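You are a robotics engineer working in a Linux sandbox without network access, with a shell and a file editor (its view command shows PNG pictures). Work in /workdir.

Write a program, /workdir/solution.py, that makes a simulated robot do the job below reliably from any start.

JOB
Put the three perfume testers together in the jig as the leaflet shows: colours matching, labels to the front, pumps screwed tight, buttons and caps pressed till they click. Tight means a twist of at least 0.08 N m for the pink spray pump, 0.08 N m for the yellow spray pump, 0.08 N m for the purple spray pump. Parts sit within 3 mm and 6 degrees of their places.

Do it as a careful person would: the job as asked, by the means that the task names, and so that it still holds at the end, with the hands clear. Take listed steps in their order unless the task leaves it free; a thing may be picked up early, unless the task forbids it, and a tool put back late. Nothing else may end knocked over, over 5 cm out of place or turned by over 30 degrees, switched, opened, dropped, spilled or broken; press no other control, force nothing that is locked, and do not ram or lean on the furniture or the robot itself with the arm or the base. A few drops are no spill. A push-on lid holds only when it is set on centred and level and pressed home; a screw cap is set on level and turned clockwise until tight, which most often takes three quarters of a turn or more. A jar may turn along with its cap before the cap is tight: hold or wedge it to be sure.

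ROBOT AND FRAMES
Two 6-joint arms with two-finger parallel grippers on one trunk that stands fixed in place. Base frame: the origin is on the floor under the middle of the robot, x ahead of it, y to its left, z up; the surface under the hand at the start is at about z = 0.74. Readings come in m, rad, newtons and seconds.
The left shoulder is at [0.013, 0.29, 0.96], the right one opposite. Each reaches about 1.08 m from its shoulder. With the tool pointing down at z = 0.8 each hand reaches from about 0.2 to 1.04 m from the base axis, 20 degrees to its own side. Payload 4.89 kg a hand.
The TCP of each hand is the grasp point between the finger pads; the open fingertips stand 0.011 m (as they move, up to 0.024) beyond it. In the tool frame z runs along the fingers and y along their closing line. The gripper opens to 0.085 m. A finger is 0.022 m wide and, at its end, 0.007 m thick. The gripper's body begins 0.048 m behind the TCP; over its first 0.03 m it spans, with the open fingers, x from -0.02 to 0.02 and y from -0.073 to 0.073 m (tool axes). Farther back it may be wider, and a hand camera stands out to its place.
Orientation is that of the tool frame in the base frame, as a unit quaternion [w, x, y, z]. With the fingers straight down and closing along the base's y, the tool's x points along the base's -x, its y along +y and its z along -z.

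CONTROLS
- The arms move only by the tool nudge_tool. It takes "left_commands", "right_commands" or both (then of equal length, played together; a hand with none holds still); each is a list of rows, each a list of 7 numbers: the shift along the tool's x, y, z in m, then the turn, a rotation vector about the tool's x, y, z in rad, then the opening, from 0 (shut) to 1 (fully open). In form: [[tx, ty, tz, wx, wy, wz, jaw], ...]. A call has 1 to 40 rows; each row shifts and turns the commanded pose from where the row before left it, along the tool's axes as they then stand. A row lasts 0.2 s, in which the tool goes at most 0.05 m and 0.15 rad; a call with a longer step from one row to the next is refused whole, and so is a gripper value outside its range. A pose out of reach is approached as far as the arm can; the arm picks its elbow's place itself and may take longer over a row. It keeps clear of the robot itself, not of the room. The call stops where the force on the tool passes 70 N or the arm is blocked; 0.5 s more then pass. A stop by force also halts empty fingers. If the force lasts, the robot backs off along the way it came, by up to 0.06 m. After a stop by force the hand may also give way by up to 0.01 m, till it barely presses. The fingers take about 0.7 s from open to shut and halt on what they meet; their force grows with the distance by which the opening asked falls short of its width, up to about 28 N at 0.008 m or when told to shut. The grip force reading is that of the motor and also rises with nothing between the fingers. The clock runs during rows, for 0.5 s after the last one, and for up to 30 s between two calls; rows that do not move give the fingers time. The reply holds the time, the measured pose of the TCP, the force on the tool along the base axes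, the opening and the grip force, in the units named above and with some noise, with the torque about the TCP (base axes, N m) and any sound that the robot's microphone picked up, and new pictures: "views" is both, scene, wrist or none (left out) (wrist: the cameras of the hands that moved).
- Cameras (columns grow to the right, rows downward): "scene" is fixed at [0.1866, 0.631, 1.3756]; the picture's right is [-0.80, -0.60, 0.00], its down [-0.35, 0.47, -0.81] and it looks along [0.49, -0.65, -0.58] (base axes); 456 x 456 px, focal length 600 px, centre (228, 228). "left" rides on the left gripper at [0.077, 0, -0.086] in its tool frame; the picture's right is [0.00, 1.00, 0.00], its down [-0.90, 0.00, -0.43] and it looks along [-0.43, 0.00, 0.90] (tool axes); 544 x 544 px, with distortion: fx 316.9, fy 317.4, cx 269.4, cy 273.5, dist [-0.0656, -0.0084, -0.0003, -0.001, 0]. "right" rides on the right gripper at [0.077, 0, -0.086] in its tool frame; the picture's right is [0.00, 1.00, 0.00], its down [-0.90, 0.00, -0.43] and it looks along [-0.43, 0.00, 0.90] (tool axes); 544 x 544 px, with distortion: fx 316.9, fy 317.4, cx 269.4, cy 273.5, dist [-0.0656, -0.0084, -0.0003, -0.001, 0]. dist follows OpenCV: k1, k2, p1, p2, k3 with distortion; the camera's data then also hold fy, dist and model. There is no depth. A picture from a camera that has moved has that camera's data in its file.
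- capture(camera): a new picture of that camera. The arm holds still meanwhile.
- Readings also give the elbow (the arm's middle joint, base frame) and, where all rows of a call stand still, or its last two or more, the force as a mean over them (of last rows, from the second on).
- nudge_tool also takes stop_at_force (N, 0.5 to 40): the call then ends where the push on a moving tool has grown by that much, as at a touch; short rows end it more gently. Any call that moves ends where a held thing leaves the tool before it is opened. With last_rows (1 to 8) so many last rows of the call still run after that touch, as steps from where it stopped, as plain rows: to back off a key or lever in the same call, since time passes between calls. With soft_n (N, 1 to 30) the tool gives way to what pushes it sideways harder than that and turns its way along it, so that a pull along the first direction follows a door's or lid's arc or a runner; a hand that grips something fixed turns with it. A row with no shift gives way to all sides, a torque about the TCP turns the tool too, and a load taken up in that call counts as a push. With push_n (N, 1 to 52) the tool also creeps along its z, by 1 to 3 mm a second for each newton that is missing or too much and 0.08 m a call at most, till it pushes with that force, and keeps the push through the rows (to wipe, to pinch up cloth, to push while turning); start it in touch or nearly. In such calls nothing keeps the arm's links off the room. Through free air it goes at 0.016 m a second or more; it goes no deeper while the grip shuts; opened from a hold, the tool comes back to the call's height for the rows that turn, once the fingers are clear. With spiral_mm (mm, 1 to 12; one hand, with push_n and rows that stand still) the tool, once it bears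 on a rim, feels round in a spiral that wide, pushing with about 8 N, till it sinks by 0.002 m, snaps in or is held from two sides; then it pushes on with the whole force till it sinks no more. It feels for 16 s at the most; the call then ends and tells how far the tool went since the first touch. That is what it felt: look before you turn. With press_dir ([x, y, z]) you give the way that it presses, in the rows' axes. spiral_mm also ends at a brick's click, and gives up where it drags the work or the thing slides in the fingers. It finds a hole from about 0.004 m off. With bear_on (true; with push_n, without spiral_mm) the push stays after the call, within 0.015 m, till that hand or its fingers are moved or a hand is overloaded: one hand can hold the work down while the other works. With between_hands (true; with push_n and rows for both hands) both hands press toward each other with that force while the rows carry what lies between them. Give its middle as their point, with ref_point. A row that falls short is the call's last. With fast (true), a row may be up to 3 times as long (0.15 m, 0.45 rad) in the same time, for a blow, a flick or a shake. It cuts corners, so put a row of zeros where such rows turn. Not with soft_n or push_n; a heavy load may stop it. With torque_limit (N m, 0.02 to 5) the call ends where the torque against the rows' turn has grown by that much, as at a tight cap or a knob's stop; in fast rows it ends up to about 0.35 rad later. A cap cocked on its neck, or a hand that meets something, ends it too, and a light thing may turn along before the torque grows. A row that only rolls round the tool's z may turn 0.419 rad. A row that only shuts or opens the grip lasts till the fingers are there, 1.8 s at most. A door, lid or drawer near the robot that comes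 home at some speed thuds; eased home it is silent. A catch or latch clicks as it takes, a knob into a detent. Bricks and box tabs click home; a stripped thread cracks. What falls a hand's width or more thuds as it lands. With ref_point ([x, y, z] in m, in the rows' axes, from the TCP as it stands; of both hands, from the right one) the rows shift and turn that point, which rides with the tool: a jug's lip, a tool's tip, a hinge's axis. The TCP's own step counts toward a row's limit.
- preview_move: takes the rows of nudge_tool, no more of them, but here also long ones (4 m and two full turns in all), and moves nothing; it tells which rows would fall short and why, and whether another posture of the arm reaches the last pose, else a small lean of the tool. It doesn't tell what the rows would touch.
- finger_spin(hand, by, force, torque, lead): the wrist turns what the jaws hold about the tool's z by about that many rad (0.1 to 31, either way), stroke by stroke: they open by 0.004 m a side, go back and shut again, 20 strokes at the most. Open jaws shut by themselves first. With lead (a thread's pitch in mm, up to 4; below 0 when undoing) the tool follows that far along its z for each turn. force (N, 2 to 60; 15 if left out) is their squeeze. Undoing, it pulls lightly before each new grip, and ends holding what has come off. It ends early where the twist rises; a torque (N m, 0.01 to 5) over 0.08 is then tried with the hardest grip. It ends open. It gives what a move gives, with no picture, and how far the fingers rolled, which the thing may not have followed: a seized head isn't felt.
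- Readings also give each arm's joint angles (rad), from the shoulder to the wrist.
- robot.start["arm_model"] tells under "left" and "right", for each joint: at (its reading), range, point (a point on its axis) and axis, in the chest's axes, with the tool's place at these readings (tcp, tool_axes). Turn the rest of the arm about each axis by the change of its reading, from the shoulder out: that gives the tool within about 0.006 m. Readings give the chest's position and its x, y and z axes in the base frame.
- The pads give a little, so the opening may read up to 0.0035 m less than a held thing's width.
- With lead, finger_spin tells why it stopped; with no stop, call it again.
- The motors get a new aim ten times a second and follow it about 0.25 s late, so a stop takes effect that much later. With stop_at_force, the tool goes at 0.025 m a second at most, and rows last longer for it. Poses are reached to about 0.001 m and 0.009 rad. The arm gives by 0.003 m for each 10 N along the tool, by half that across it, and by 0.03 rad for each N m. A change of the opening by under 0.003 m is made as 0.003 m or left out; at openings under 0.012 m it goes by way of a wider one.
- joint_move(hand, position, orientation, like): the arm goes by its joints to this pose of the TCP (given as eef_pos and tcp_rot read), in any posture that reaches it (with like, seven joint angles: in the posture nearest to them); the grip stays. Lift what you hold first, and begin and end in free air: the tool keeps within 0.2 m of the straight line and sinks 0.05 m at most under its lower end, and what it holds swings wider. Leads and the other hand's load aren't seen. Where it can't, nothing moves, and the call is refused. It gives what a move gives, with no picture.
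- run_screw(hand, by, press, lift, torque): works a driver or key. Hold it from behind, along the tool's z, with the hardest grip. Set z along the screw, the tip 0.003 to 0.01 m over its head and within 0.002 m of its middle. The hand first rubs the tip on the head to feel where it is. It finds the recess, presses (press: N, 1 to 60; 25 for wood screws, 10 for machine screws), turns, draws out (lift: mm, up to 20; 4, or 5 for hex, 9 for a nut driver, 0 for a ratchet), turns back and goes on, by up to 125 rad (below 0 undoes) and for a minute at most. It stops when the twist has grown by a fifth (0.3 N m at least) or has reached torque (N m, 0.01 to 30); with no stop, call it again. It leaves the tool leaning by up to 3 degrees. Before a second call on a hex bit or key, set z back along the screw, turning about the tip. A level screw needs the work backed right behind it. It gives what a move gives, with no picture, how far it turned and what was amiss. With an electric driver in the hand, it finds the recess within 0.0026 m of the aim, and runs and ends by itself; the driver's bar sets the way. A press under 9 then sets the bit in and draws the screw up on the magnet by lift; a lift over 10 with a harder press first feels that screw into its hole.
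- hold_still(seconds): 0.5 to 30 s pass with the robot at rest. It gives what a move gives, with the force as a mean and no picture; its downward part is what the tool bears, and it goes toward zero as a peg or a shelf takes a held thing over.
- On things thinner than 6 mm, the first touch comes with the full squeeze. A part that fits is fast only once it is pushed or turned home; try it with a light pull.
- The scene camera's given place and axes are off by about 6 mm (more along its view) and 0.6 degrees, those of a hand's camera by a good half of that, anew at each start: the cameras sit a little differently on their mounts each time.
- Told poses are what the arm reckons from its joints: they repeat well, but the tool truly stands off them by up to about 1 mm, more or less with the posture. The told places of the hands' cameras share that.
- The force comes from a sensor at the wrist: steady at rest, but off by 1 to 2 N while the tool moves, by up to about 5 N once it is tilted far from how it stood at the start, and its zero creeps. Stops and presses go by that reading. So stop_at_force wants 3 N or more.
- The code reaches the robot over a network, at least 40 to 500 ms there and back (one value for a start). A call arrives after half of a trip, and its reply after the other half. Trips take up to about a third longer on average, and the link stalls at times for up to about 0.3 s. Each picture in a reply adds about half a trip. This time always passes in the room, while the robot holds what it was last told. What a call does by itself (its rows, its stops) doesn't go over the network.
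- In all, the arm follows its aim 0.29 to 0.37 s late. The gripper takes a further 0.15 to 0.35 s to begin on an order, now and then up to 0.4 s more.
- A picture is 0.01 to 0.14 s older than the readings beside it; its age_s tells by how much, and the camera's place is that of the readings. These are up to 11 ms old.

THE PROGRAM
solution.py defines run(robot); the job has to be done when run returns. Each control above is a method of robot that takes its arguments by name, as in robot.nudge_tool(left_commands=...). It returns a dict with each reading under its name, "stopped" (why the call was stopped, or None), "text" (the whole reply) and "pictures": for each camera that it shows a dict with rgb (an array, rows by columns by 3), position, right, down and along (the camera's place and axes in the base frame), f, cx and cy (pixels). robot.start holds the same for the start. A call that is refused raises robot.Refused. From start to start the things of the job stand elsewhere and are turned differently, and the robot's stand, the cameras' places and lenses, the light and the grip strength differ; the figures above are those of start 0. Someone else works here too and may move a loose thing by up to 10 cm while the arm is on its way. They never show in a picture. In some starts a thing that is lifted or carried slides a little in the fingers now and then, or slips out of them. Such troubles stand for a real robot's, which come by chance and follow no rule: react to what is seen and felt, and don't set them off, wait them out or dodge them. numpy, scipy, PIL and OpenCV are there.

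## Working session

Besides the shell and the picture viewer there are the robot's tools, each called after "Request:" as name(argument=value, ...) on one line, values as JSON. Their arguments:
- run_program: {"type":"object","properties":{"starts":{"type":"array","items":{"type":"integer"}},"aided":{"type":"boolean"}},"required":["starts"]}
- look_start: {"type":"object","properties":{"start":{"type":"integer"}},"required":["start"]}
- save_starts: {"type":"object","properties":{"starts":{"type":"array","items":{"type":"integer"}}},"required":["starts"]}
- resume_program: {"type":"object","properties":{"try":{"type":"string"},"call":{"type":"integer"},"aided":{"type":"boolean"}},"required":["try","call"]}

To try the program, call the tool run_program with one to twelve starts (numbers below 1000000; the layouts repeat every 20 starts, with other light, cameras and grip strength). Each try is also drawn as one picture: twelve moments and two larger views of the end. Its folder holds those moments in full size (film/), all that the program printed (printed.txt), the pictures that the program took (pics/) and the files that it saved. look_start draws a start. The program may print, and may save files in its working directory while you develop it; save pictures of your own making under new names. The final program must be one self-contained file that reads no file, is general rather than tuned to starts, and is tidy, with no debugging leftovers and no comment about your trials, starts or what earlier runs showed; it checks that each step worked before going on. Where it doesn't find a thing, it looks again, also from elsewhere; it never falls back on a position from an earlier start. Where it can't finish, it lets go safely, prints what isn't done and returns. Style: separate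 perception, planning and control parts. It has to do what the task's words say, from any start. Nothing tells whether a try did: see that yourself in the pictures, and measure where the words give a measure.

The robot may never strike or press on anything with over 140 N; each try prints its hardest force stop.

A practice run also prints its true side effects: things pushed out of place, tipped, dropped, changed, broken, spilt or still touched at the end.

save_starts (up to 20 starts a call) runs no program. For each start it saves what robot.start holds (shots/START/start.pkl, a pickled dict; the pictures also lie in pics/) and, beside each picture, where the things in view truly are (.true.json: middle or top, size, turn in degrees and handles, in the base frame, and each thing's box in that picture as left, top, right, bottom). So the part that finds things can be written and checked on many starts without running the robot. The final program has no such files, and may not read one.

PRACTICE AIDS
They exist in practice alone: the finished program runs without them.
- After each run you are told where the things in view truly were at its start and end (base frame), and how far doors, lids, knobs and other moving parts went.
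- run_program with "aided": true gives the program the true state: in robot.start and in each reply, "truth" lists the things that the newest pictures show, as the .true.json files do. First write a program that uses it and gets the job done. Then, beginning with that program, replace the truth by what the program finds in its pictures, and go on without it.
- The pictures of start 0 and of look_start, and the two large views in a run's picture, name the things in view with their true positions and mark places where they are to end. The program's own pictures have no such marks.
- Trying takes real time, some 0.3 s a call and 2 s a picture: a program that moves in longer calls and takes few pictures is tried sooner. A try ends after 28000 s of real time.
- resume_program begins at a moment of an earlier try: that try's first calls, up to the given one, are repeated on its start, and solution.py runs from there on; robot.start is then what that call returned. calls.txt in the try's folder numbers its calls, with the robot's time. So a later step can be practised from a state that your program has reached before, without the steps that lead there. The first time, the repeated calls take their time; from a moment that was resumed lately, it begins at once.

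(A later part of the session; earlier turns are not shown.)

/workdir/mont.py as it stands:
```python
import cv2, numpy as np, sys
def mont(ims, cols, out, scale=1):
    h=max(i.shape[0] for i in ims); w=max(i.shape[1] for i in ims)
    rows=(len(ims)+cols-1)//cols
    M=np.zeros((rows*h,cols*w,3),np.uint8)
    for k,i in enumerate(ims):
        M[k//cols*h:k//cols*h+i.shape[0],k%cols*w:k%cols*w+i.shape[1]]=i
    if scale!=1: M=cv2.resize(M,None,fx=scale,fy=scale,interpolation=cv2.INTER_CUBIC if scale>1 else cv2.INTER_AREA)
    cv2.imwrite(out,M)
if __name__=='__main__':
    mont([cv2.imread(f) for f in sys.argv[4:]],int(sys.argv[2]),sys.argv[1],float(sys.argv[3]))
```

View /workdir/v/a.png

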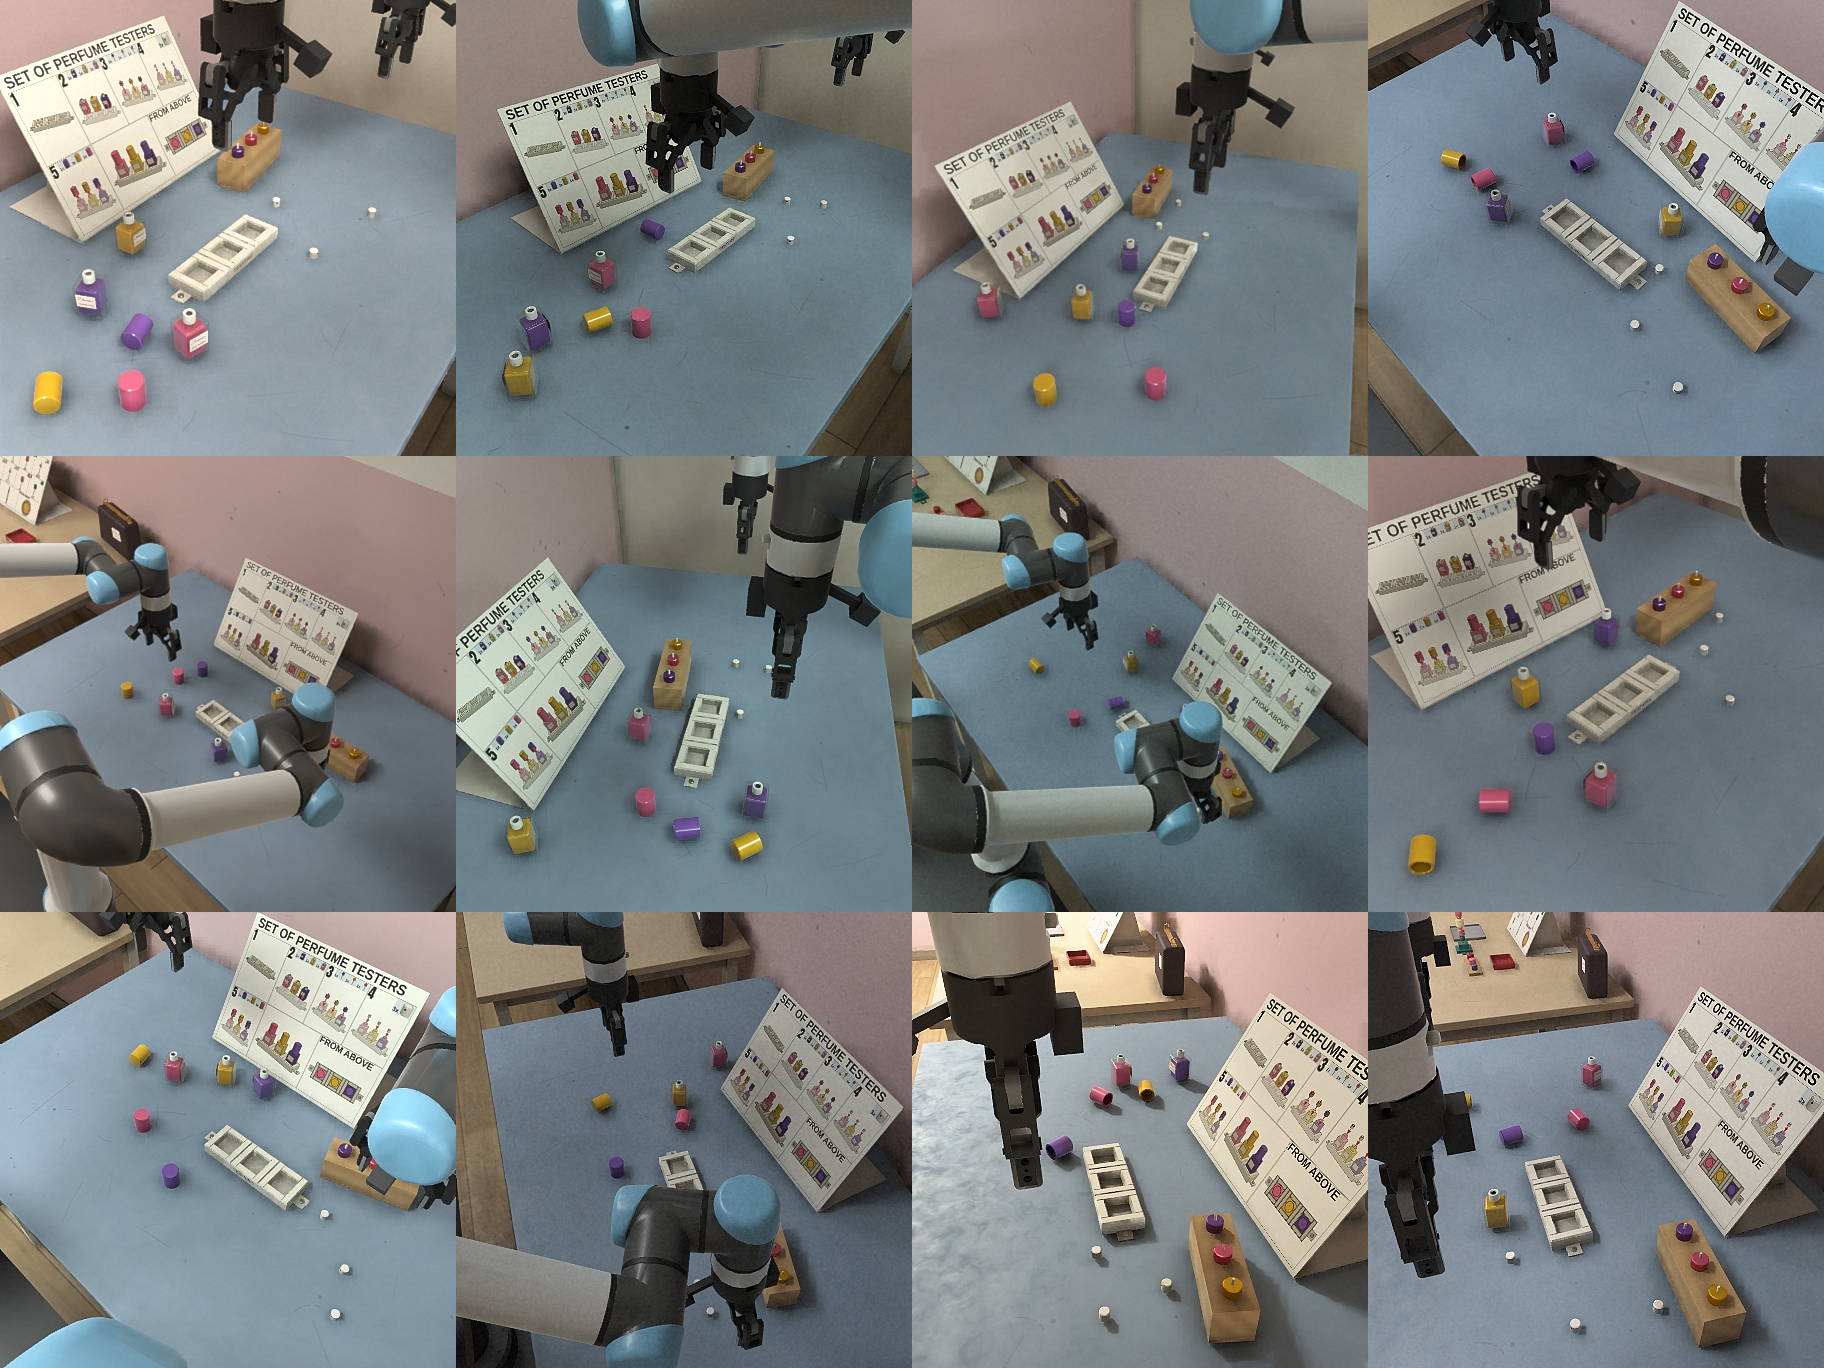

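View /workdir/v/c.png

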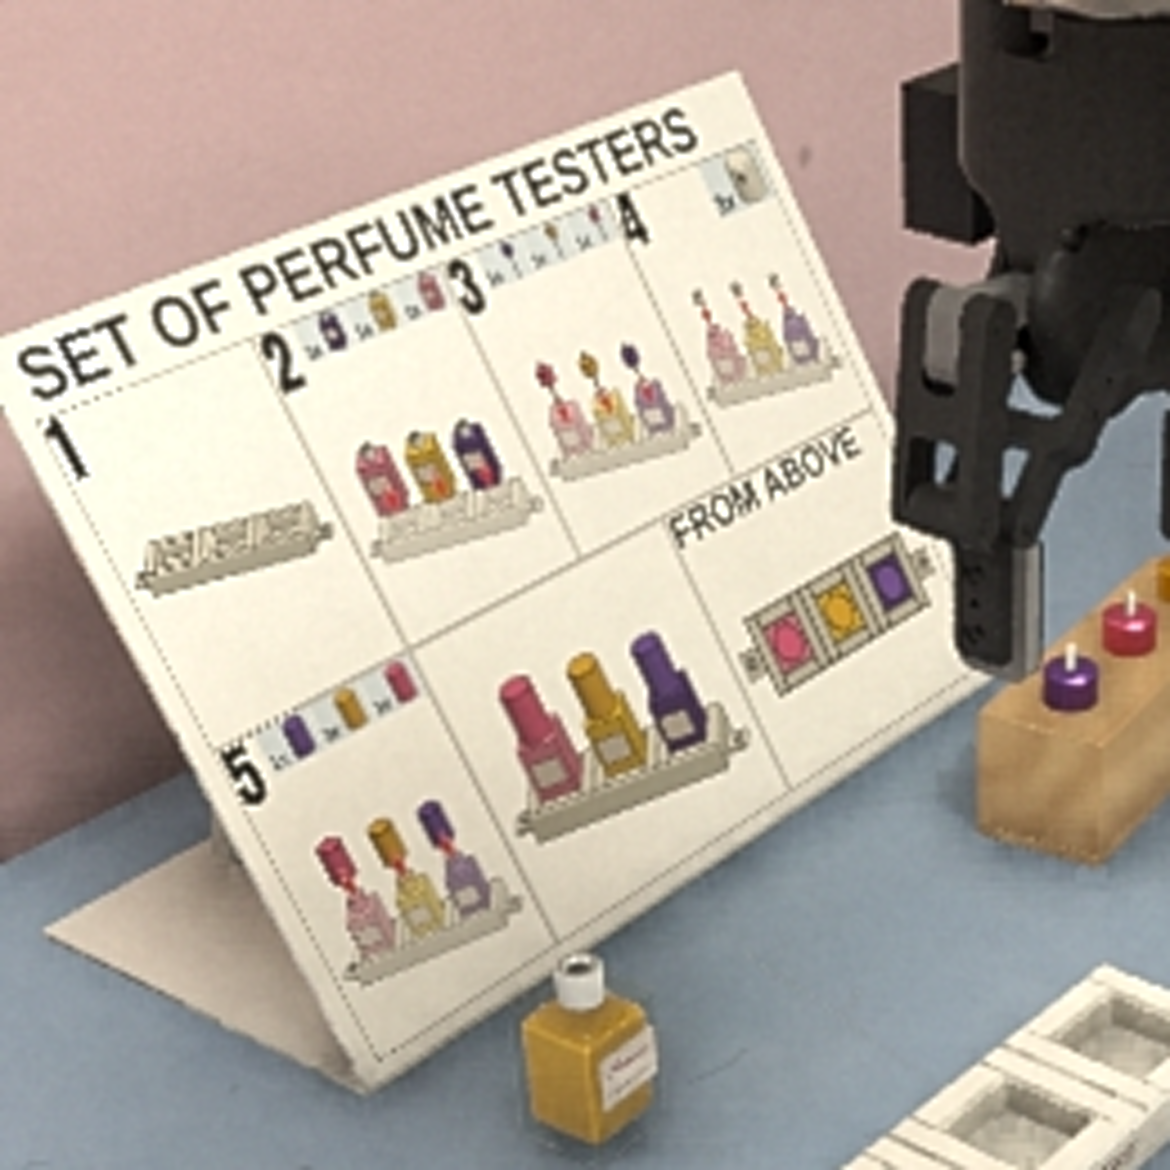

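View /workdir/v/b.png

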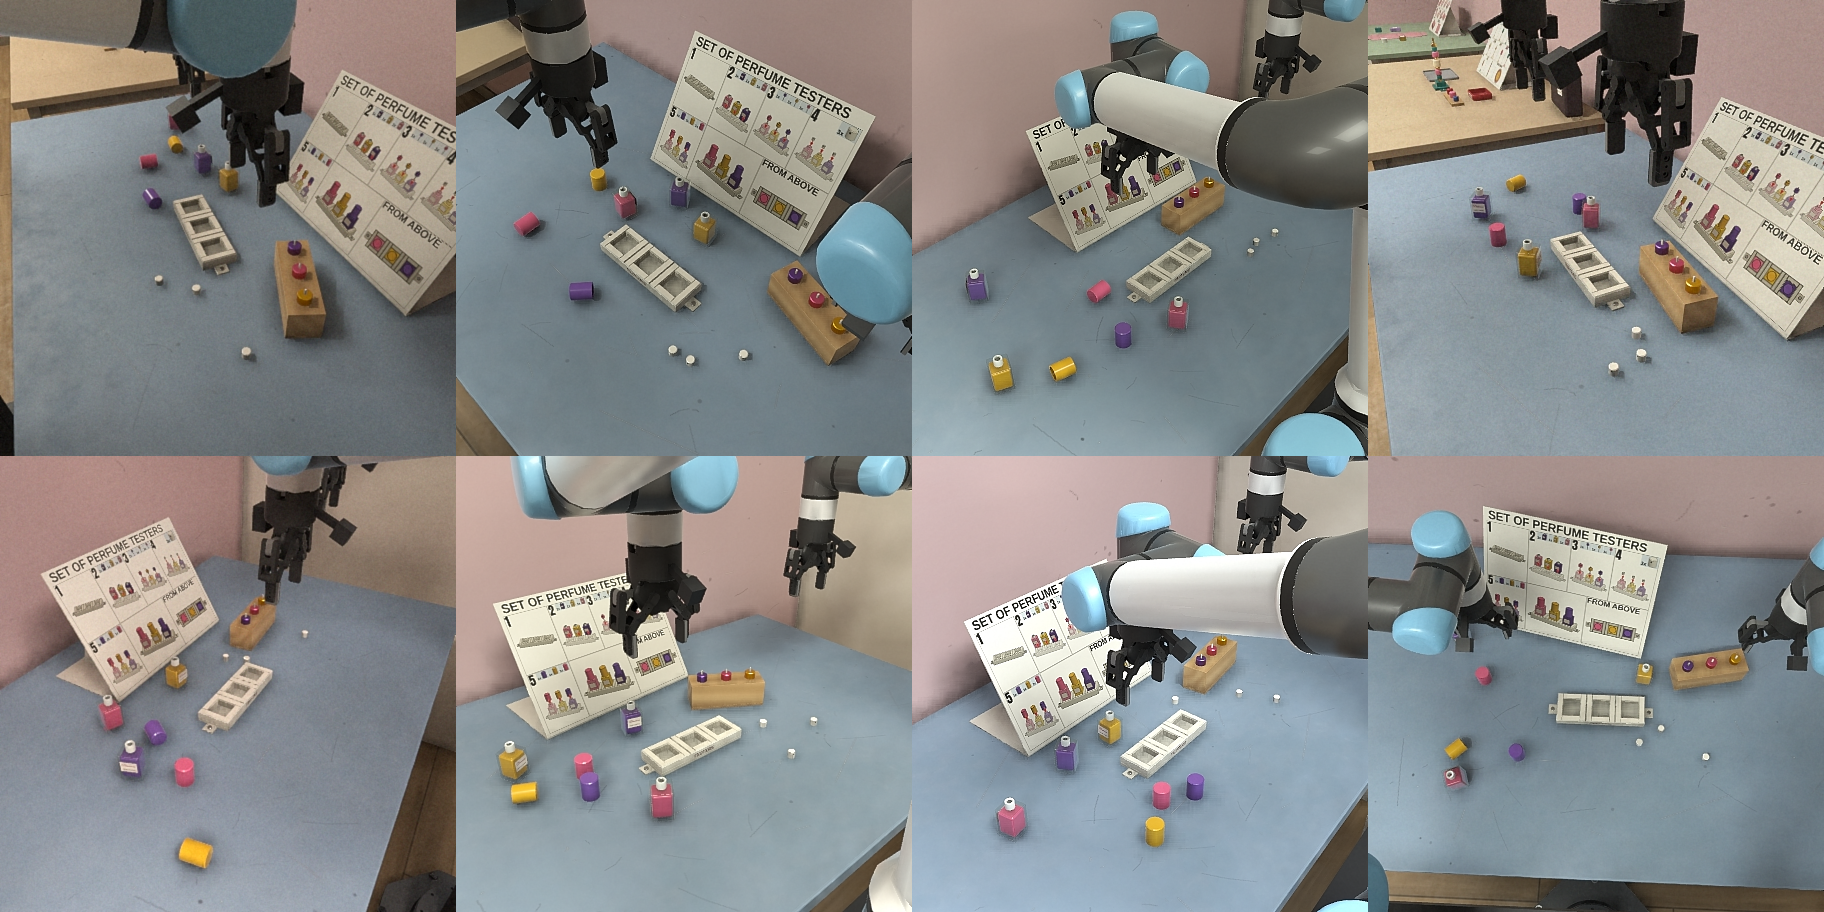

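```bash
cd /workdir; python3 - <<'E'
import json,pickle
for s in range(20):
    d=pickle.load(open(f'shots/{s}/start.pkl','rb'))
    T={}
    for c in ['scene','left','right']:
        for t in json.load(open(f'shots/{s}/pics/000_{c}.true.json'))['things']:
            T[(t['name'],tuple(t['centre']))]=t
    print('==',s,d['left_eef_pos'],d['left_tcp_rot'],d['right_eef_pos'],d['right_tcp_rot'],d['chest position'],len(T))
    print('; '.join(f"{''.join(w[:3] for w in t['name'].replace('tester ','').replace('spray ','').split())} {t['centre'][0]:.2f},{t['centre'][1]:.2f},{t['centre'][2]:.3f} {t['yaw']:.0f}/{t['tilt']}" for k,t in sorted(T.items())))
E
```

```text
== 0 [0.5516, 0.1002, 1.0546] [0.0, 0.0, 1.0, 0.0] [0.5552, -0.3725, 0.9921] [0.0, 0.0, 1.0, 0.0] [-0.0002, 0.0001, 0.9599] 13
mimbot 0.79,0.07,0.777 -87/0; pinpum 0.79,-0.27,0.790 -82/0; pincap 0.57,0.30,0.760 -112/0; pumblo 0.79,-0.27,0.771 -82/0; purpum 0.78,-0.22,0.790 -82/0; purcap 0.64,0.22,0.756 -71/90; rosbot 0.57,0.19,0.777 -105/0; but 0.51,-0.27,0.747 -86/0; but 0.54,-0.10,0.747 -96/0; but 0.67,-0.19,0.747 -133/0; viobot 0.74,0.22,0.777 -156/0; yelpum 0.80,-0.33,0.790 -82/0; yelcap 0.66,0.37,0.756 -44/90
== 1 [0.6065, 0.1512, 1.0167] [0.0, 0.0, 1.0, 0.0] [0.6328, -0.4419, 1.0109] [0.0, 0.0, 1.0, 0.0] [-0.0002, 0.0, 0.9599] 13
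mimbot 0.69,0.43,0.777 136/0; pinpum 0.79,-0.31,0.790 -80/0; pincap 0.64,0.23,0.760 -87/0; pumblo 0.79,-0.31,0.771 -80/0; purpum 0.78,-0.25,0.790 -80/0; purcap 0.81,0.01,0.756 2/90; rosbot 0.77,0.19,0.777 -173/0; but 0.58,-0.15,0.747 -160/0; but 0.59,-0.33,0.747 -99/0; but 0.66,-0.29,0.747 -156/0; viobot 0.75,0.36,0.777 -13/0; yelpum 0.80,-0.37,0.790 -80/0; yelcap 0.70,0.27,0.756 -111/90
== 2 [0.544, 0.137, 1.0715] [0.002, 0.0, 1.0, 0.0] [0.6459, -0.4238, 1.0091] [0.0, 0.0, 1.0, 0.0] [0.0002, -0.0, 0.96] 13
mimbot 0.76,0.18,0.777 18/0; pinpum 0.80,-0.28,0.790 -85/0; pincap 0.56,0.29,0.760 -78/0; pumblo 0.80,-0.28,0.771 -85/0; purpum 0.79,-0.22,0.790 -85/0; purcap 0.67,0.16,0.760 -82/0; rosbot 0.92,0.25,0.777 -60/0; but 0.61,-0.16,0.747 176/0; but 0.72,-0.28,0.747 -77/0; but 0.73,-0.16,0.747 20/0; viobot 0.73,0.01,0.777 111/0; yelpum 0.80,-0.33,0.790 -85/0; yelcap 0.72,0.37,0.760 -73/0
== 3 [0.6721, 0.334, 0.9856] [0.001, 0.0, 1.0, 0.001] [0.581, -0.2557, 1.0541] [0.0, 0.0, 1.0, 0.0] [-0.0001, 0.0001, 0.9598] 14
lea 0.91,0.05,0.873 -99/0; mimbot 0.73,0.02,0.777 -133/0; pinpum 0.68,-0.16,0.790 -101/0; pincap 0.55,0.36,0.756 170/90; pumblo 0.68,-0.16,0.771 -101/0; purpum 0.69,-0.10,0.790 -101/0; purcap 0.73,0.26,0.756 174/90; rosbot 0.74,0.36,0.777 66/0; but 0.50,-0.19,0.747 -91/0; but 0.53,-0.07,0.747 -113/0; but 0.65,-0.03,0.747 -75/0; viobot 0.52,0.27,0.777 37/0; yelpum 0.67,-0.22,0.790 -101/0; yelcap 0.55,0.45,0.756 -66/90
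== 4 [0.6595, 0.1675, 0.9926] [0.001, -0.001, 1.0, -0.001] [0.5567, -0.407, 0.9975] [-0.001, -0.001, 1.0, 0.001] [-0.0001, -0.0002, 0.9601] 14
lea 1.08,0.10,0.873 -87/0; mimbot 0.91,-0.03,0.777 -24/0; pinpum 0.87,-0.27,0.790 -85/0; pincap 0.78,0.25,0.760 -90/0; pumblo 0.87,-0.27,0.771 -85/0; purpum 0.87,-0.22,0.790 -85/0; purcap 0.85,0.23,0.760 -120/0; rosbot 0.66,0.17,0.777 41/0; but 0.65,-0.13,0.747 -94/0; but 0.73,-0.22,0.747 -118/0; but 0.75,-0.33,0.747 -102/0; viobot 0.65,-0.05,0.777 67/0; yelpum 0.88,-0.33,0.790 -85/0; yelcap 0.63,0.31,0.760 -111/0
== 5 [0.5682, 0.2006, 1.0602] [0.0, -0.001, 1.0, 0.0] [0.683, -0.3366, 0.9927] [0.0, -0.001, 1.0, -0.001] [-0.0002, 0.0, 0.9601] 13
mimbot 0.94,0.35,0.777 25/0; pinpum 0.80,-0.10,0.790 -84/0; pincap 0.77,0.24,0.760 -58/0; pumblo 0.80,-0.10,0.771 -84/0; purpum 0.79,-0.04,0.790 -84/0; purcap 0.69,0.27,0.756 -160/90; rosbot 0.82,0.07,0.777 -7/0; but 0.59,-0.19,0.747 -104/0; but 0.64,-0.03,0.747 -93/0; but 0.67,-0.20,0.747 -103/0; viobot 0.58,0.20,0.777 1/0; yelpum 0.80,-0.16,0.790 -84/0; yelcap 0.58,0.28,0.756 -141/90
== 6 [0.5458, 0.1281, 1.0096] [0.0, -0.001, 1.0, 0.0] [0.4676, -0.4235, 0.9948] [0.001, -0.001, 1.0, 0.0] [-0.0001, -0.0001, 0.96] 13
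mimbot 0.73,0.15,0.777 -104/0; pinpum 0.67,-0.33,0.790 -108/0; pincap 0.48,0.08,0.760 -105/0; pumblo 0.67,-0.33,0.771 -108/0; purpum 0.69,-0.28,0.790 -108/0; purcap 0.60,0.06,0.756 -16/90; rosbot 0.85,0.20,0.777 -162/0; but 0.51,-0.37,0.747 -89/0; but 0.54,-0.22,0.747 -125/0; but 0.57,-0.34,0.747 -15/0; viobot 0.73,-0.10,0.777 -35/0; yelpum 0.66,-0.39,0.790 -108/0; yelcap 0.50,0.33,0.756 93/90
== 7 [0.5976, 0.1642, 1.0876] [0.0, 0.0, 1.0, 0.0] [0.6244, -0.2952, 1.0793] [0.0, -0.001, 1.0, 0.0] [-0.0, -0.0, 0.96] 14
lea 0.91,0.08,0.873 -96/0; mimbot 0.72,0.17,0.777 83/0; pinpum 0.68,-0.19,0.790 -90/0; pincap 0.59,0.34,0.756 43/90; pumblo 0.68,-0.19,0.771 -90/0; purpum 0.68,-0.14,0.790 -90/0; purcap 0.62,0.21,0.760 -115/0; rosbot 0.49,0.23,0.777 101/0; but 0.47,-0.07,0.747 -129/0; but 0.58,-0.15,0.747 51/0; but 0.62,-0.25,0.747 -95/0; viobot 0.73,-0.05,0.777 11/0; yelpum 0.68,-0.25,0.790 -90/0; yelcap 0.59,0.47,0.756 140/90
== 8 [0.6553, 0.3363, 1.0682] [-0.001, -0.001, 1.0, 0.001] [0.5764, -0.2028, 0.9855] [-0.001, 0.0, 1.0, 0.001] [0.0001, -0.0, 0.9599] 14
lea 0.92,0.17,0.873 -91/0; mimbot 0.74,0.25,0.777 -147/0; pinpum 0.72,-0.13,0.790 -74/0; pincap 0.52,0.29,0.760 -60/0; pumblo 0.72,-0.13,0.771 -74/0; purpum 0.71,-0.08,0.790 -74/0; purcap 0.47,0.15,0.760 -77/0; rosbot 0.67,0.35,0.777 29/0; but 0.46,-0.23,0.747 -108/0; but 0.54,-0.20,0.747 -124/0; but 0.60,-0.12,0.747 -71/0; viobot 0.77,0.17,0.777 162/0; yelpum 0.74,-0.19,0.790 -74/0; yelcap 0.66,0.45,0.756 14/90
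== 9 [0.5544, 0.0839, 1.0773] [0.001, 0.0, 1.0, 0.0] [0.5951, -0.4958, 1.0134] [-0.001, 0.0, 1.0, 0.001] [0.0001, 0.0, 0.9599] 13
mimbot 0.71,0.17,0.777 -106/0; pinpum 0.76,-0.32,0.790 -98/0; pincap 0.70,0.10,0.756 64/90; pumblo 0.76,-0.32,0.771 -98/0; purpum 0.77,-0.26,0.790 -98/0; purcap 0.52,0.01,0.760 -96/0; rosbot 0.85,0.28,0.777 85/0; but 0.52,-0.29,0.747 -117/0; but 0.60,-0.31,0.747 -89/0; but 0.61,-0.38,0.747 -79/0; viobot 0.56,-0.14,0.777 -42/0; yelpum 0.75,-0.38,0.790 -98/0; yelcap 0.53,0.22,0.756 18/90
== 10 [0.6193, 0.1167, 1.0603] [0.0, 0.0, 1.0, 0.0] [0.6236, -0.3793, 1.0901] [0.0, -0.001, 1.0, -0.001] [0.0, 0.0001, 0.96] 13
mimbot 0.59,0.20,0.777 121/0; pinpum 0.86,-0.29,0.790 -99/0; pincap 0.78,0.24,0.756 -54/90; pumblo 0.86,-0.29,0.771 -99/0; purpum 0.87,-0.24,0.790 -99/0; purcap 0.67,0.07,0.756 -147/90; rosbot 0.84,0.31,0.777 98/0; but 0.69,-0.31,0.747 142/0; but 0.70,-0.20,0.747 -87/0; but 0.79,-0.28,0.747 -78/0; viobot 0.98,0.31,0.777 -80/0; yelpum 0.85,-0.35,0.790 -99/0; yelcap 0.88,0.24,0.756 -99/90
== 11 [0.5392, 0.1547, 1.0516] [0.001, 0.0, 1.0, 0.0] [0.5188, -0.3053, 1.0532] [0.001, 0.0, 1.0, 0.0] [-0.0003, 0.0001, 0.96] 13
mimbot 0.59,-0.02,0.777 170/0; pinpum 0.85,-0.25,0.790 -94/0; pincap 0.81,0.22,0.756 103/90; pumblo 0.85,-0.25,0.771 -94/0; purpum 0.85,-0.19,0.790 -94/0; purcap 0.66,0.21,0.756 11/90; rosbot 0.88,0.37,0.777 33/0; but 0.60,-0.10,0.747 -77/0; but 0.66,-0.25,0.747 -65/0; but 0.79,-0.26,0.747 -98/0; viobot 0.54,0.25,0.777 57/0; yelpum 0.85,-0.30,0.790 -94/0; yelcap 0.57,0.36,0.756 -7/90
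== 12 [0.6425, 0.1825, 0.9839] [0.0, 0.0, 1.0, 0.0] [0.5924, -0.2556, 1.0434] [0.0, 0.0, 1.0, 0.0] [-0.0001, 0.0002, 0.96] 14
lea 0.93,-0.12,0.873 -83/0; mimbot 0.71,0.13,0.777 -166/0; pinpum 0.70,-0.23,0.790 -110/0; pincap 0.56,0.30,0.756 -3/90; pumblo 0.70,-0.23,0.771 -110/0; purpum 0.72,-0.17,0.790 -110/0; purcap 0.53,0.14,0.756 98/90; rosbot 0.68,0.47,0.777 159/0; but 0.48,-0.10,0.747 -87/0; but 0.54,-0.15,0.747 -78/0; but 0.57,-0.31,0.747 -97/0; viobot 0.68,0.23,0.777 96/0; yelpum 0.68,-0.28,0.790 -110/0; yelcap 0.64,0.35,0.756 87/90
== 13 [0.5754, 0.1439, 1.0838] [0.0, 0.0, 1.0, -0.001] [0.6477, -0.3002, 1.0367] [-0.001, -0.001, 1.0, 0.0] [-0.0001, -0.0001, 0.9599] 13
mimbot 0.78,0.08,0.777 101/0; pinpum 0.77,-0.19,0.790 -105/0; pincap 0.55,0.36,0.756 2/90; pumblo 0.77,-0.19,0.771 -105/0; purpum 0.79,-0.13,0.790 -105/0; purcap 0.52,0.15,0.756 -42/90; rosbot 0.72,0.24,0.777 77/0; but 0.56,-0.06,0.747 -105/0; but 0.56,-0.09,0.747 -78/0; but 0.63,-0.15,0.747 -58/0; viobot 0.82,0.18,0.777 122/0; yelpum 0.76,-0.25,0.790 -105/0; yelcap 0.73,0.35,0.760 -90/0
== 14 [0.5932, 0.1677, 1.0512] [0.0, -0.001, 1.0, 0.0] [0.6052, -0.3059, 1.0467] [0.001, 0.0, 1.0, 0.0] [-0.0, -0.0, 0.9599] 14
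lea 0.89,-0.06,0.873 -92/0; mimbot 0.62,0.50,0.777 66/0; pinpum 0.70,-0.15,0.790 -90/0; pincap 0.66,0.22,0.756 -88/90; pumblo 0.70,-0.15,0.771 -90/0; purpum 0.70,-0.09,0.790 -90/0; purcap 0.53,0.27,0.760 -123/0; rosbot 0.48,0.16,0.777 32/0; but 0.50,-0.23,0.747 -101/0; but 0.50,-0.12,0.747 -59/0; but 0.52,-0.16,0.747 91/0; viobot 0.85,0.39,0.777 145/0; yelpum 0.70,-0.21,0.790 -90/0; yelcap 0.56,0.41,0.756 74/90
== 15 [0.5638, 0.2569, 1.0573] [0.001, 0.0, 1.0, 0.0] [0.5333, -0.1717, 1.0854] [0.0, 0.0, 1.0, 0.0] [-0.0001, 0.0001, 0.9601] 13
mimbot 0.50,0.14,0.777 56/0; pinpum 0.70,-0.04,0.790 -97/0; pincap 0.47,0.27,0.760 -71/0; pumblo 0.70,-0.04,0.771 -97/0; purpum 0.71,0.02,0.790 -97/0; purcap 0.69,0.32,0.760 -86/0; rosbot 0.68,0.25,0.777 -118/0; but 0.53,-0.15,0.747 -52/0; but 0.58,-0.14,0.747 -78/0; but 0.59,-0.10,0.747 42/0; viobot 0.47,0.40,0.777 -32/0; yelpum 0.69,-0.10,0.790 -97/0; yelcap 0.59,0.51,0.756 26/90
== 16 [0.536, 0.1636, 1.058] [0.001, 0.0, 1.0, -0.001] [0.6164, -0.2557, 1.0688] [0.001, 0.0, 1.0, 0.0] [-0.0001, -0.0001, 0.9598] 13
mimbot 0.79,0.13,0.777 -95/0; pinpum 0.75,-0.17,0.790 -85/0; pincap 0.62,0.35,0.760 -88/0; pumblo 0.75,-0.17,0.771 -85/0; purpum 0.74,-0.11,0.790 -85/0; purcap 0.73,0.29,0.756 -34/90; rosbot 0.83,0.31,0.777 65/0; but 0.62,-0.22,0.747 -68/0; but 0.70,-0.04,0.747 -8/0; but 0.75,-0.02,0.747 -84/0; viobot 0.71,0.38,0.777 -159/0; yelpum 0.75,-0.23,0.790 -85/0; yelcap 0.52,0.47,0.756 9/90
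== 17 [0.5299, 0.1827, 1.0384] [0.0, 0.0, 1.0, 0.0] [0.6238, -0.2988, 1.0111] [-0.001, 0.0, 1.0, -0.001] [-0.0001, -0.0001, 0.96] 13
mimbot 0.74,0.37,0.777 -62/0; pinpum 0.70,-0.13,0.790 -120/0; pincap 0.66,0.27,0.760 -60/0; pumblo 0.70,-0.13,0.771 -120/0; purpum 0.73,-0.08,0.790 -120/0; purcap 0.60,0.29,0.760 -99/0; rosbot 0.49,0.21,0.777 148/0; but 0.46,-0.09,0.747 -110/0; but 0.50,-0.22,0.747 -116/0; but 0.57,-0.13,0.747 101/0; viobot 0.73,0.12,0.777 -104/0; yelpum 0.67,-0.18,0.790 -120/0; yelcap 0.67,0.38,0.756 64/90
== 18 [0.5346, 0.1682, 1.0063] [0.0, 0.001, 1.0, 0.0] [0.6096, -0.3399, 1.053] [0.001, -0.001, 1.0, 0.0] [0.0001, 0.0, 0.9603] 14
lea 0.89,-0.00,0.873 -90/0; mimbot 0.70,0.06,0.777 176/0; pinpum 0.68,-0.30,0.790 -83/0; pincap 0.50,0.14,0.760 -72/0; pumblo 0.68,-0.30,0.771 -83/0; purpum 0.67,-0.24,0.790 -83/0; purcap 0.47,0.08,0.760 -97/0; rosbot 0.67,0.36,0.777 100/0; but 0.50,-0.30,0.747 -96/0; but 0.58,-0.26,0.747 -69/0; but 0.68,-0.14,0.747 -55/0; viobot 0.71,0.18,0.777 30/0; yelpum 0.69,-0.36,0.790 -83/0; yelcap 0.46,0.22,0.760 -115/0
== 19 [0.6652, 0.2381, 1.0024] [0.001, -0.001, 1.0, 0.0] [0.6511, -0.3218, 1.0125] [0.001, 0.0, 1.0, -0.002] [0.0, -0.0001, 0.96] 14
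lea 0.88,0.09,0.873 -102/0; mimbot 0.69,-0.10,0.777 173/0; pinpum 0.71,-0.26,0.790 -78/0; pincap 0.67,0.29,0.760 -119/0; pumblo 0.71,-0.26,0.771 -78/0; purpum 0.70,-0.20,0.790 -78/0; purcap 0.48,0.19,0.760 -95/0; rosbot 0.42,0.32,0.777 111/0; but 0.50,-0.25,0.747 -45/0; but 0.52,-0.09,0.747 84/0; but 0.56,-0.14,0.747 -109/0; viobot 0.78,0.36,0.777 -72/0; yelpum 0.72,-0.32,0.790 -78/0; yelcap 0.49,0.33,0.756 -47/90
```

Request:
look_start(start=19)

```text
time_s: 0.0
left_eef_pos: [0.6652, 0.2381, 1.0024]
left_tcp_rot: [0.001, -0.001, 1.0, 0.0]
left_wrist_force: [0.0, 0.0, 0.0]
left_ft_torque: [0.0, 0.0, 0.0]
left_finger_gap: 0.0853
left_finger_force: 0.0
left_joint angles: [0.079, 0.344, 0.0, 1.527, 1.873, 1.571, 0.079]
left_elbow: [0.202, 0.4019, 1.3599]
right_eef_pos: [0.6511, -0.3218, 1.0125]
right_tcp_rot: [0.001, 0.0, 1.0, -0.002]
right_wrist_force: [0.0, 0.0, 0.0]
right_ft_torque: [0.0, 0.0, 0.0]
right_finger_gap: 0.0853
right_finger_force: 0.1
right_joint angles: [-0.059, 0.26, 0.0, 1.613, 1.874, 1.574, -0.061]
right_elbow: [0.1701, -0.4201, 1.3711]
chest position: [0.0, -0.0001, 0.96]
chest axes: [[1.0, 0.0004, 0.0], [-0.0004, 1.0, 0.0], [0.0, 0.0, 1.0]]
pictures: runs/002_start19/pics/000_scene.png, runs/002_start19/pics/000_right.png, runs/002_start19/pics/000_left.png
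```

```bash
cd /workdir; python3 mont.py v/a.png 3 1.3 runs/002_start19/pics/000_{scene,left,right}.png; ls runs/*; python3 - <<'E'
import json
for t in json.load(open('shots/19/pics/000_scene.true.json'))['things']: 
    if 'lea' in t['name']: print(t)
print(json.load(open('shots/19/pics/000_scene.true.json')).keys())
E
```

```text
pics
{'name': 'leaflet', 'centre': [0.883, 0.088, 0.873], 'size': [0.42, 0.193, 0.265], 'yaw': -102.0, 'tilt': 0, 'foot_top_z': [0.74, 1.005], 'box': [115, 50, 300, 203]}
dict_keys(['time_s', 'things'])
```

View /workdir/v/a.png

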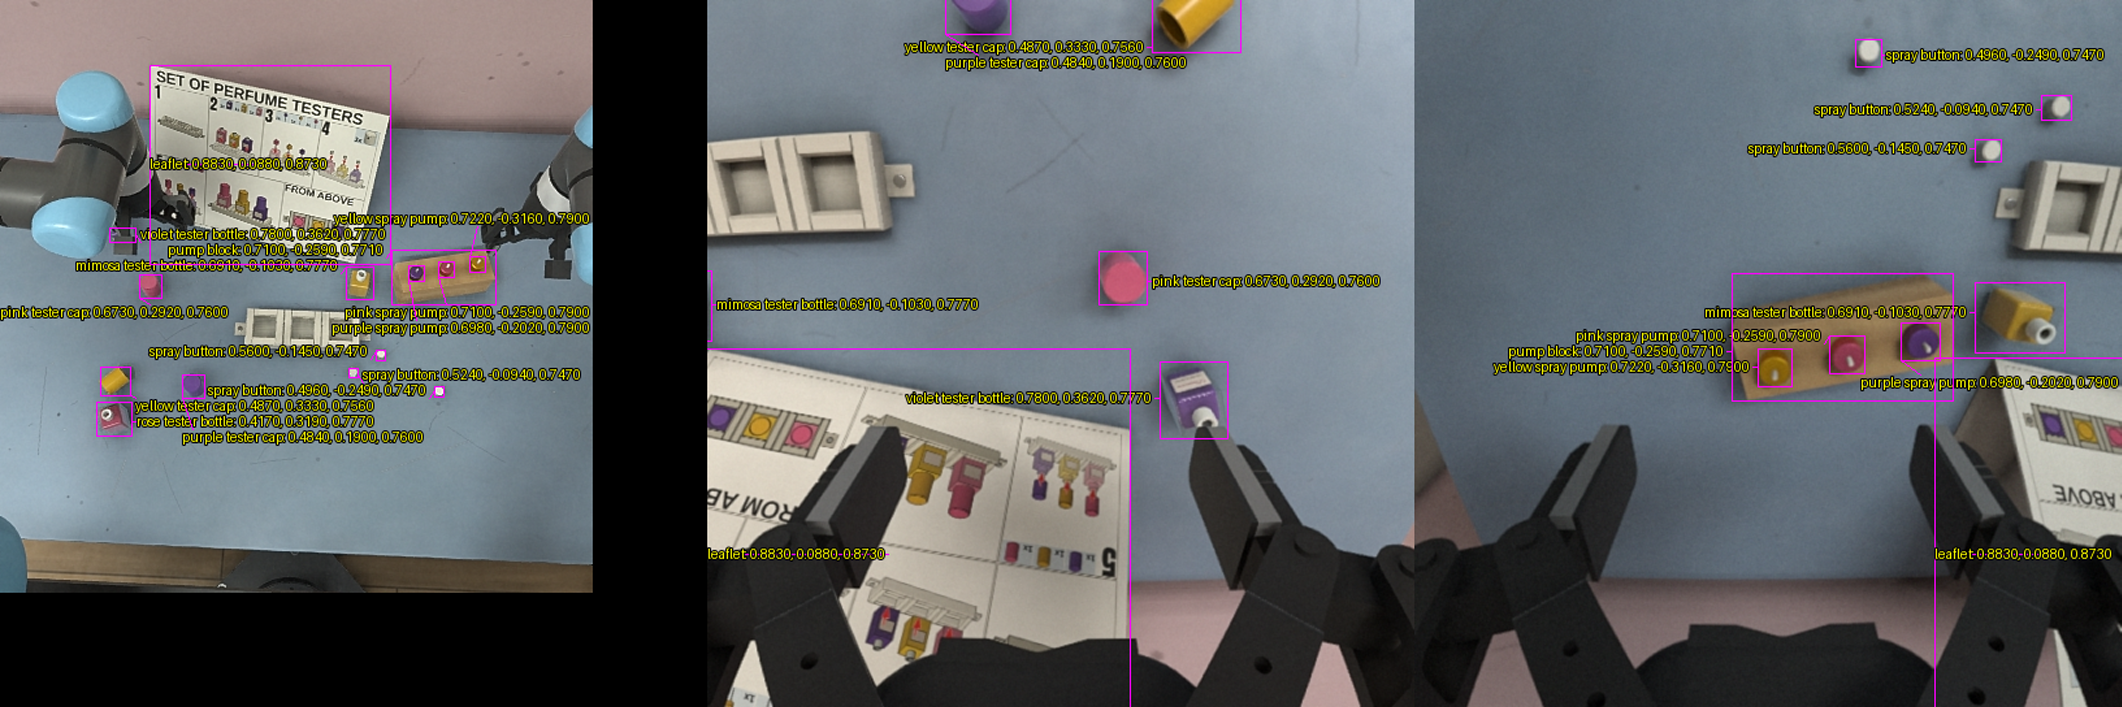

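```bash
cd /workdir; mkdir -p dev; cat > dev/xlib.py <<'E'
import numpy as np, cv2, pickle, time
from scipy.spatial.transform import Rotation as Rot
np.set_printoptions(precision=4, suppress=True, linewidth=160)
def q2R(q): return Rot.from_quat([q[1],q[2],q[3],q[0]]).as_matrix()
def R2q(R):
    q=Rot.from_matrix(R).as_quat(); return [q[3],q[0],q[1],q[2]]
def rv(v): return Rot.from_rotvec(v).as_matrix()
DOWN=np.diag([-1.,1,-1])
def down(yaw=0,pitch=0): return rv([0,0,yaw])@DOWN@rv([0,pitch,0])
class X:
    def __init__(s,robot):
        s.robot=robot; s.r=robot.start; s.log=[robot.start]; s.jaw={h:min(1,robot.start[h+'_finger_gap']/0.085) for h in('left','right')}
        s.truth={}
        s.note(robot.start)
    def note(s,r):
        if 'left_eef_pos' in r: s.r=r
        s.log.append(r)
        tr=r.get('truth') or []
        if isinstance(tr,dict): tr=tr.get('things',[])
        for t in tr:
            s.truth[t['name'] if 'button' not in t['name'] else ('button',round(t['centre'][0],2),round(t['centre'][1],2))]=t
        return r
    def pose(s,h): return np.array(s.r[h+'_eef_pos']),q2R(s.r[h+'_tcp_rot'])
    def rows(s,h,p,R,jaw,step=0.04,astep=0.14):
        p0,R0=s.pose(h); w=Rot.from_matrix(R0.T@R).as_rotvec()
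        n=int(max(1,np.ceil(np.linalg.norm(p-p0)/step),np.ceil(np.linalg.norm(w)/astep)))
        return [list((R0@rv(w*i/n)).T@(p-p0)/n)+list(w/n)+[jaw] for i in range(n)]
    def go(s,h,p=None,R=None,jaw=None,step=0.04,tail=1,say=False,**k):
        p0,R0=s.pose(h); p=p0 if p is None else np.array(p,float); R=R0 if R is None else R
        if jaw is not None: s.jaw[h]=jaw
        rows=s.rows(h,p,R,s.jaw[h],step)+[[0]*6+[s.jaw[h]]]*tail
        while rows:
            r=s.note(s.robot.nudge_tool(**{h+'_commands':[[float(x) for x in q] for q in rows[:40]]},**k)); rows=rows[40:]
        p1,R1=s.pose(h)
        if say: s.say(h,f'go err {(p1-p)*1000} {Rot.from_matrix(R1@R.T).as_rotvec()}')
        return r
    def raw(s,h,rows,**k):
        s.jaw[h]=rows[-1][6]
        return s.note(s.robot.nudge_tool(**{h+'_commands':[[float(x) for x in q] for q in rows]},**k))
    def say(s,h,msg=''):
        r=s.r
        extra=[l for l in r['text'].split('\n') if not l.startswith(('left_','right_','chest','time_s'))]
        print(f"t={r['time_s']:.1f} {h[0]} {msg} p={np.array(r[h+'_eef_pos'])} F={r[h+'_wrist_force']} T={r[h+'_ft_torque']} gap={r[h+'_finger_gap']} gf={r[h+'_finger_force']} stop={r['stopped']} {extra}")
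    def snap(s,h,name=None):
        r=s.note(s.robot.capture(camera=h))
        if name: cv2.imwrite(name+'.png',r['pictures'][h]['rgb'][...,::-1])
        return r
    def look(s,h,target,dist,yaw=0,pitch=0,name=None):
        R=down(yaw,pitch); c=np.array(target)-dist*R@np.array([-0.43,0,0.903]); p=c-R@np.array([0.077,0,-0.086])
        s.go(h,p,R,say=True); return s.snap(h,name)
    def dump(s): pickle.dump(s.log,open('log.pkl','wb'))
E
cat > dev/e1.py <<'E'
def run(robot):
    import os; print(os.getcwd(), os.listdir('.'), os.path.exists('/workdir/dev'))
    x=X(robot); print(robot.start.keys()); print(robot.start['truth'])
    print([a for a in dir(robot) if not a.startswith('_')])
    h='left'
    r=x.look(h,[0.645,0.02,0.76],0.30,name='jig30'); print(r['text'], r.keys())
    x.look(h,[0.645,0.02,0.76],0.20,name='jig20')
    x.look(h,[0.645,0.02,0.76],0.20,pitch=0.44,name='jig20v')
    x.look(h,[0.645,0.02,0.76],0.22,pitch=-0.5,name='jig22s')
    x.look(h,[0.569,0.193,0.78],0.25)
    x.look(h,[0.569,0.193,0.80],0.16,name='rose')
    x.look(h,[0.569,0.193,0.78],0.18,pitch=-0.6,name='rose_s')
    x.look(h,[0.569,0.193,0.78],0.25)
    x.look(h,[0.643,0.222,0.76],0.20,name='caps')
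    x.look(h,[0.573,0.303,0.76],0.17,name='cap_up')
    x.look(h,[0.658,0.367,0.76],0.17,name='cap_ly')
    h='right'
    x.look(h,[0.789,-0.273,0.81],0.25)
    x.look(h,[0.789,-0.273,0.81],0.15,name='pumps')
    x.look(h,[0.789,-0.273,0.81],0.16,pitch=-0.6,name='pumps_s')
    x.look(h,[0.674,-0.193,0.75],0.25)
    x.look(h,[0.674,-0.193,0.75],0.14,name='button')
    x.look(h,[0.674,-0.193,0.75],0.16,pitch=-0.6,name='button_s')
    x.dump()
E
cat dev/xlib.py dev/e1.py > solution.py
```

```text
(no output)
```

Request:
run_program(starts=[0], aided=true)

```text
start 0: the program ran to its end; ended at 31 s after 34 calls; force stops 0; side effects: none; picture: runs/003_start0/film.png
truly, at the start (base frame, m): rose tester bottle middle [0.569, 0.193, 0.777], turned -105.0 degrees; mimosa tester bottle middle [0.794, 0.074, 0.777], turned -87.0 degrees; violet tester bottle middle [0.736, 0.217, 0.777], turned -156.0 degrees; pink spray pump middle [0.789, -0.273, 0.79], turned -82.0 degrees; spray button middle [0.538, -0.098, 0.747], turned -96.0 degrees; pink tester cap middle [0.573, 0.303, 0.76], turned -112.0 degrees; yellow spray pump middle [0.798, -0.331, 0.79], turned -82.0 degrees; spray button middle [0.674, -0.193, 0.747], turned -133.0 degrees; yellow tester cap middle [0.658, 0.367, 0.756], turned -44.0 degrees; purple spray pump middle [0.781, -0.216, 0.79], turned -82.0 degrees; spray button middle [0.513, -0.271, 0.747], turned -86.0 degrees; purple tester cap middle [0.643, 0.222, 0.756], turned -71.0 degrees; pump block middle [0.789, -0.273, 0.771], turned -82.0 degrees
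truly, at the end (base frame, m): rose tester bottle middle [0.569, 0.193, 0.777], turned -105.0 degrees; mimosa tester bottle middle [0.794, 0.074, 0.777], turned -87.0 degrees; violet tester bottle middle [0.736, 0.217, 0.777], turned -156.0 degrees; pink spray pump middle [0.789, -0.273, 0.79], turned -82.0 degrees; spray button middle [0.538, -0.098, 0.747], turned -96.0 degrees; pink tester cap middle [0.573, 0.303, 0.76], turned -112.0 degrees; spray button middle [0.674, -0.193, 0.747], turned -133.0 degrees; yellow tester cap middle [0.658, 0.367, 0.756], turned -44.0 degrees; purple spray pump middle [0.781, -0.216, 0.79], turned -82.0 degrees; spray button middle [0.513, -0.271, 0.747], turned -86.0 degrees; purple tester cap middle [0.643, 0.222, 0.756], turned -71.0 degrees; pump block middle [0.789, -0.273, 0.771], turned -82.0 degrees; leaflet middle [0.976, -0.094, 0.873], turned -89.0 degrees
 a turn about the tool's z of: [3.142, -2.793]"]
t=12.9 l go err [-0.1521 -0.3     0.3547] [ 0.0013 -0.003   0.0025] p=[0.5253 0.1927 0.8433] F=[1.7, 2.3, 0.8] T=[-0.27, 0.23, -0.15] gap=0.0853 gf=0.1 stop=None ["left joints allow a turn about the tool's z of: [3.142, -2.793]"]
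t=14.9 l go err [ 0.    0.1  -0.35] [-0.002  0.     0.004] p=[0.5385 0.1931 0.9194] F=[0.2, -0.1, -0.1] T=[0.01, 0.04, 0.01] gap=0.0853 gf=0.1 stop=None ["left joints allow a turn about the tool's z of: [3.142, -2.793]"]
t=16.4 l go err [ 0.3 -0.5 -0.2] [-0.002  0.002 -0.008] p=[0.6343 0.2215 0.8544] F=[0.0, 0.2, 0.2] T=[-0.04, 0.0, 0.02] gap=0.0853 gf=0.0 stop=None ["left joints allow a turn about the tool's z of: [3.142, -2.967]"]
t=18.0 l go err [-0.5  -0.3  -0.41] [-0.002  0.     0.002] p=[0.5764 0.3027 0.8271] F=[0.8, -0.3, 0.1] T=[0.03, 0.11, 0.0] gap=0.0853 gf=0.1 stop=None ["left joints allow a turn about the tool's z of: [2.967, -2.967]"]
t=19.6 l go err [0.1  1.2  0.29] [0.002 0.    0.002] p=[0.662  0.3682 0.8278] F=[-0.1, -0.4, 0.1] T=[0.06, -0.02, 0.01] gap=0.0853 gf=0.0 stop=None ["left joints allow a turn about the tool's z of: [2.793, -3.142]"]
t=21.8 r go err [-0.5   0.3  -0.55] [0.    0.002 0.   ] p=[ 0.758  -0.2727  0.9492] F=[-0.4, -0.8, 0.2] T=[0.09, -0.06, 0.02] gap=0.0853 gf=0.2 stop=None ["right joints allow a turn about the tool's z of: [2.967, -2.967]"]
t=23.3 r go err [ 0.3  -0.1   0.25] [0. 0. 0.] p=[ 0.8018 -0.2731  0.8597] F=[-0.6, -0.5, 0.6] T=[0.06, -0.07, 0.02] gap=0.0853 gf=0.1 stop=None ["right joints allow a turn about the tool's z of: [2.967, -2.967]"]
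t=25.3 r go err [ 0.2525 -0.7     0.2043] [ 0.0032 -0.0011  0.0031] p=[ 0.763  -0.2737  0.8631] F=[1.6, -1.4, -0.2] T=[0.19, 0.16, 0.13] gap=0.0853 gf=0.1 stop=None ["right joints allow a turn about the tool's z of: [2.967, -2.967]"]
t=27.3 r go err [-0.2   1.2  -0.25] [-0.002  0.    -0.006] p=[ 0.6433 -0.1918  0.8895] F=[-0.9, -0.8, -0.5] T=[0.11, -0.12, 0.02] gap=0.0853 gf=0.1 stop=None ["right joints allow a turn about the tool's z of: [2.793, -3.142]"]
t=28.8 r go err [-0.1  -0.5  -0.32] [0.004 0.    0.004] p=[ 0.6907 -0.1935  0.7901] F=[0.0, -1.0, 1.0] T=[0.11, 0.01, 0.03] gap=0.0853 gf=0.0 stop=None ["right joints allow a turn about the tool's z of: [2.793, -3.142]"]
t=30.8 r go err [0.0525 0.4    0.2043] [-0.0037  0.0014  0.0051] p=[ 0.6478 -0.1926  0.8031] F=[1.7, -2.2, 0.6] T=[0.29, 0.24, 0.18] gap=0.0853 gf=0.1 stop=None ["right joints allow a turn about the tool's z of: [2.793, -3.142]"]
```

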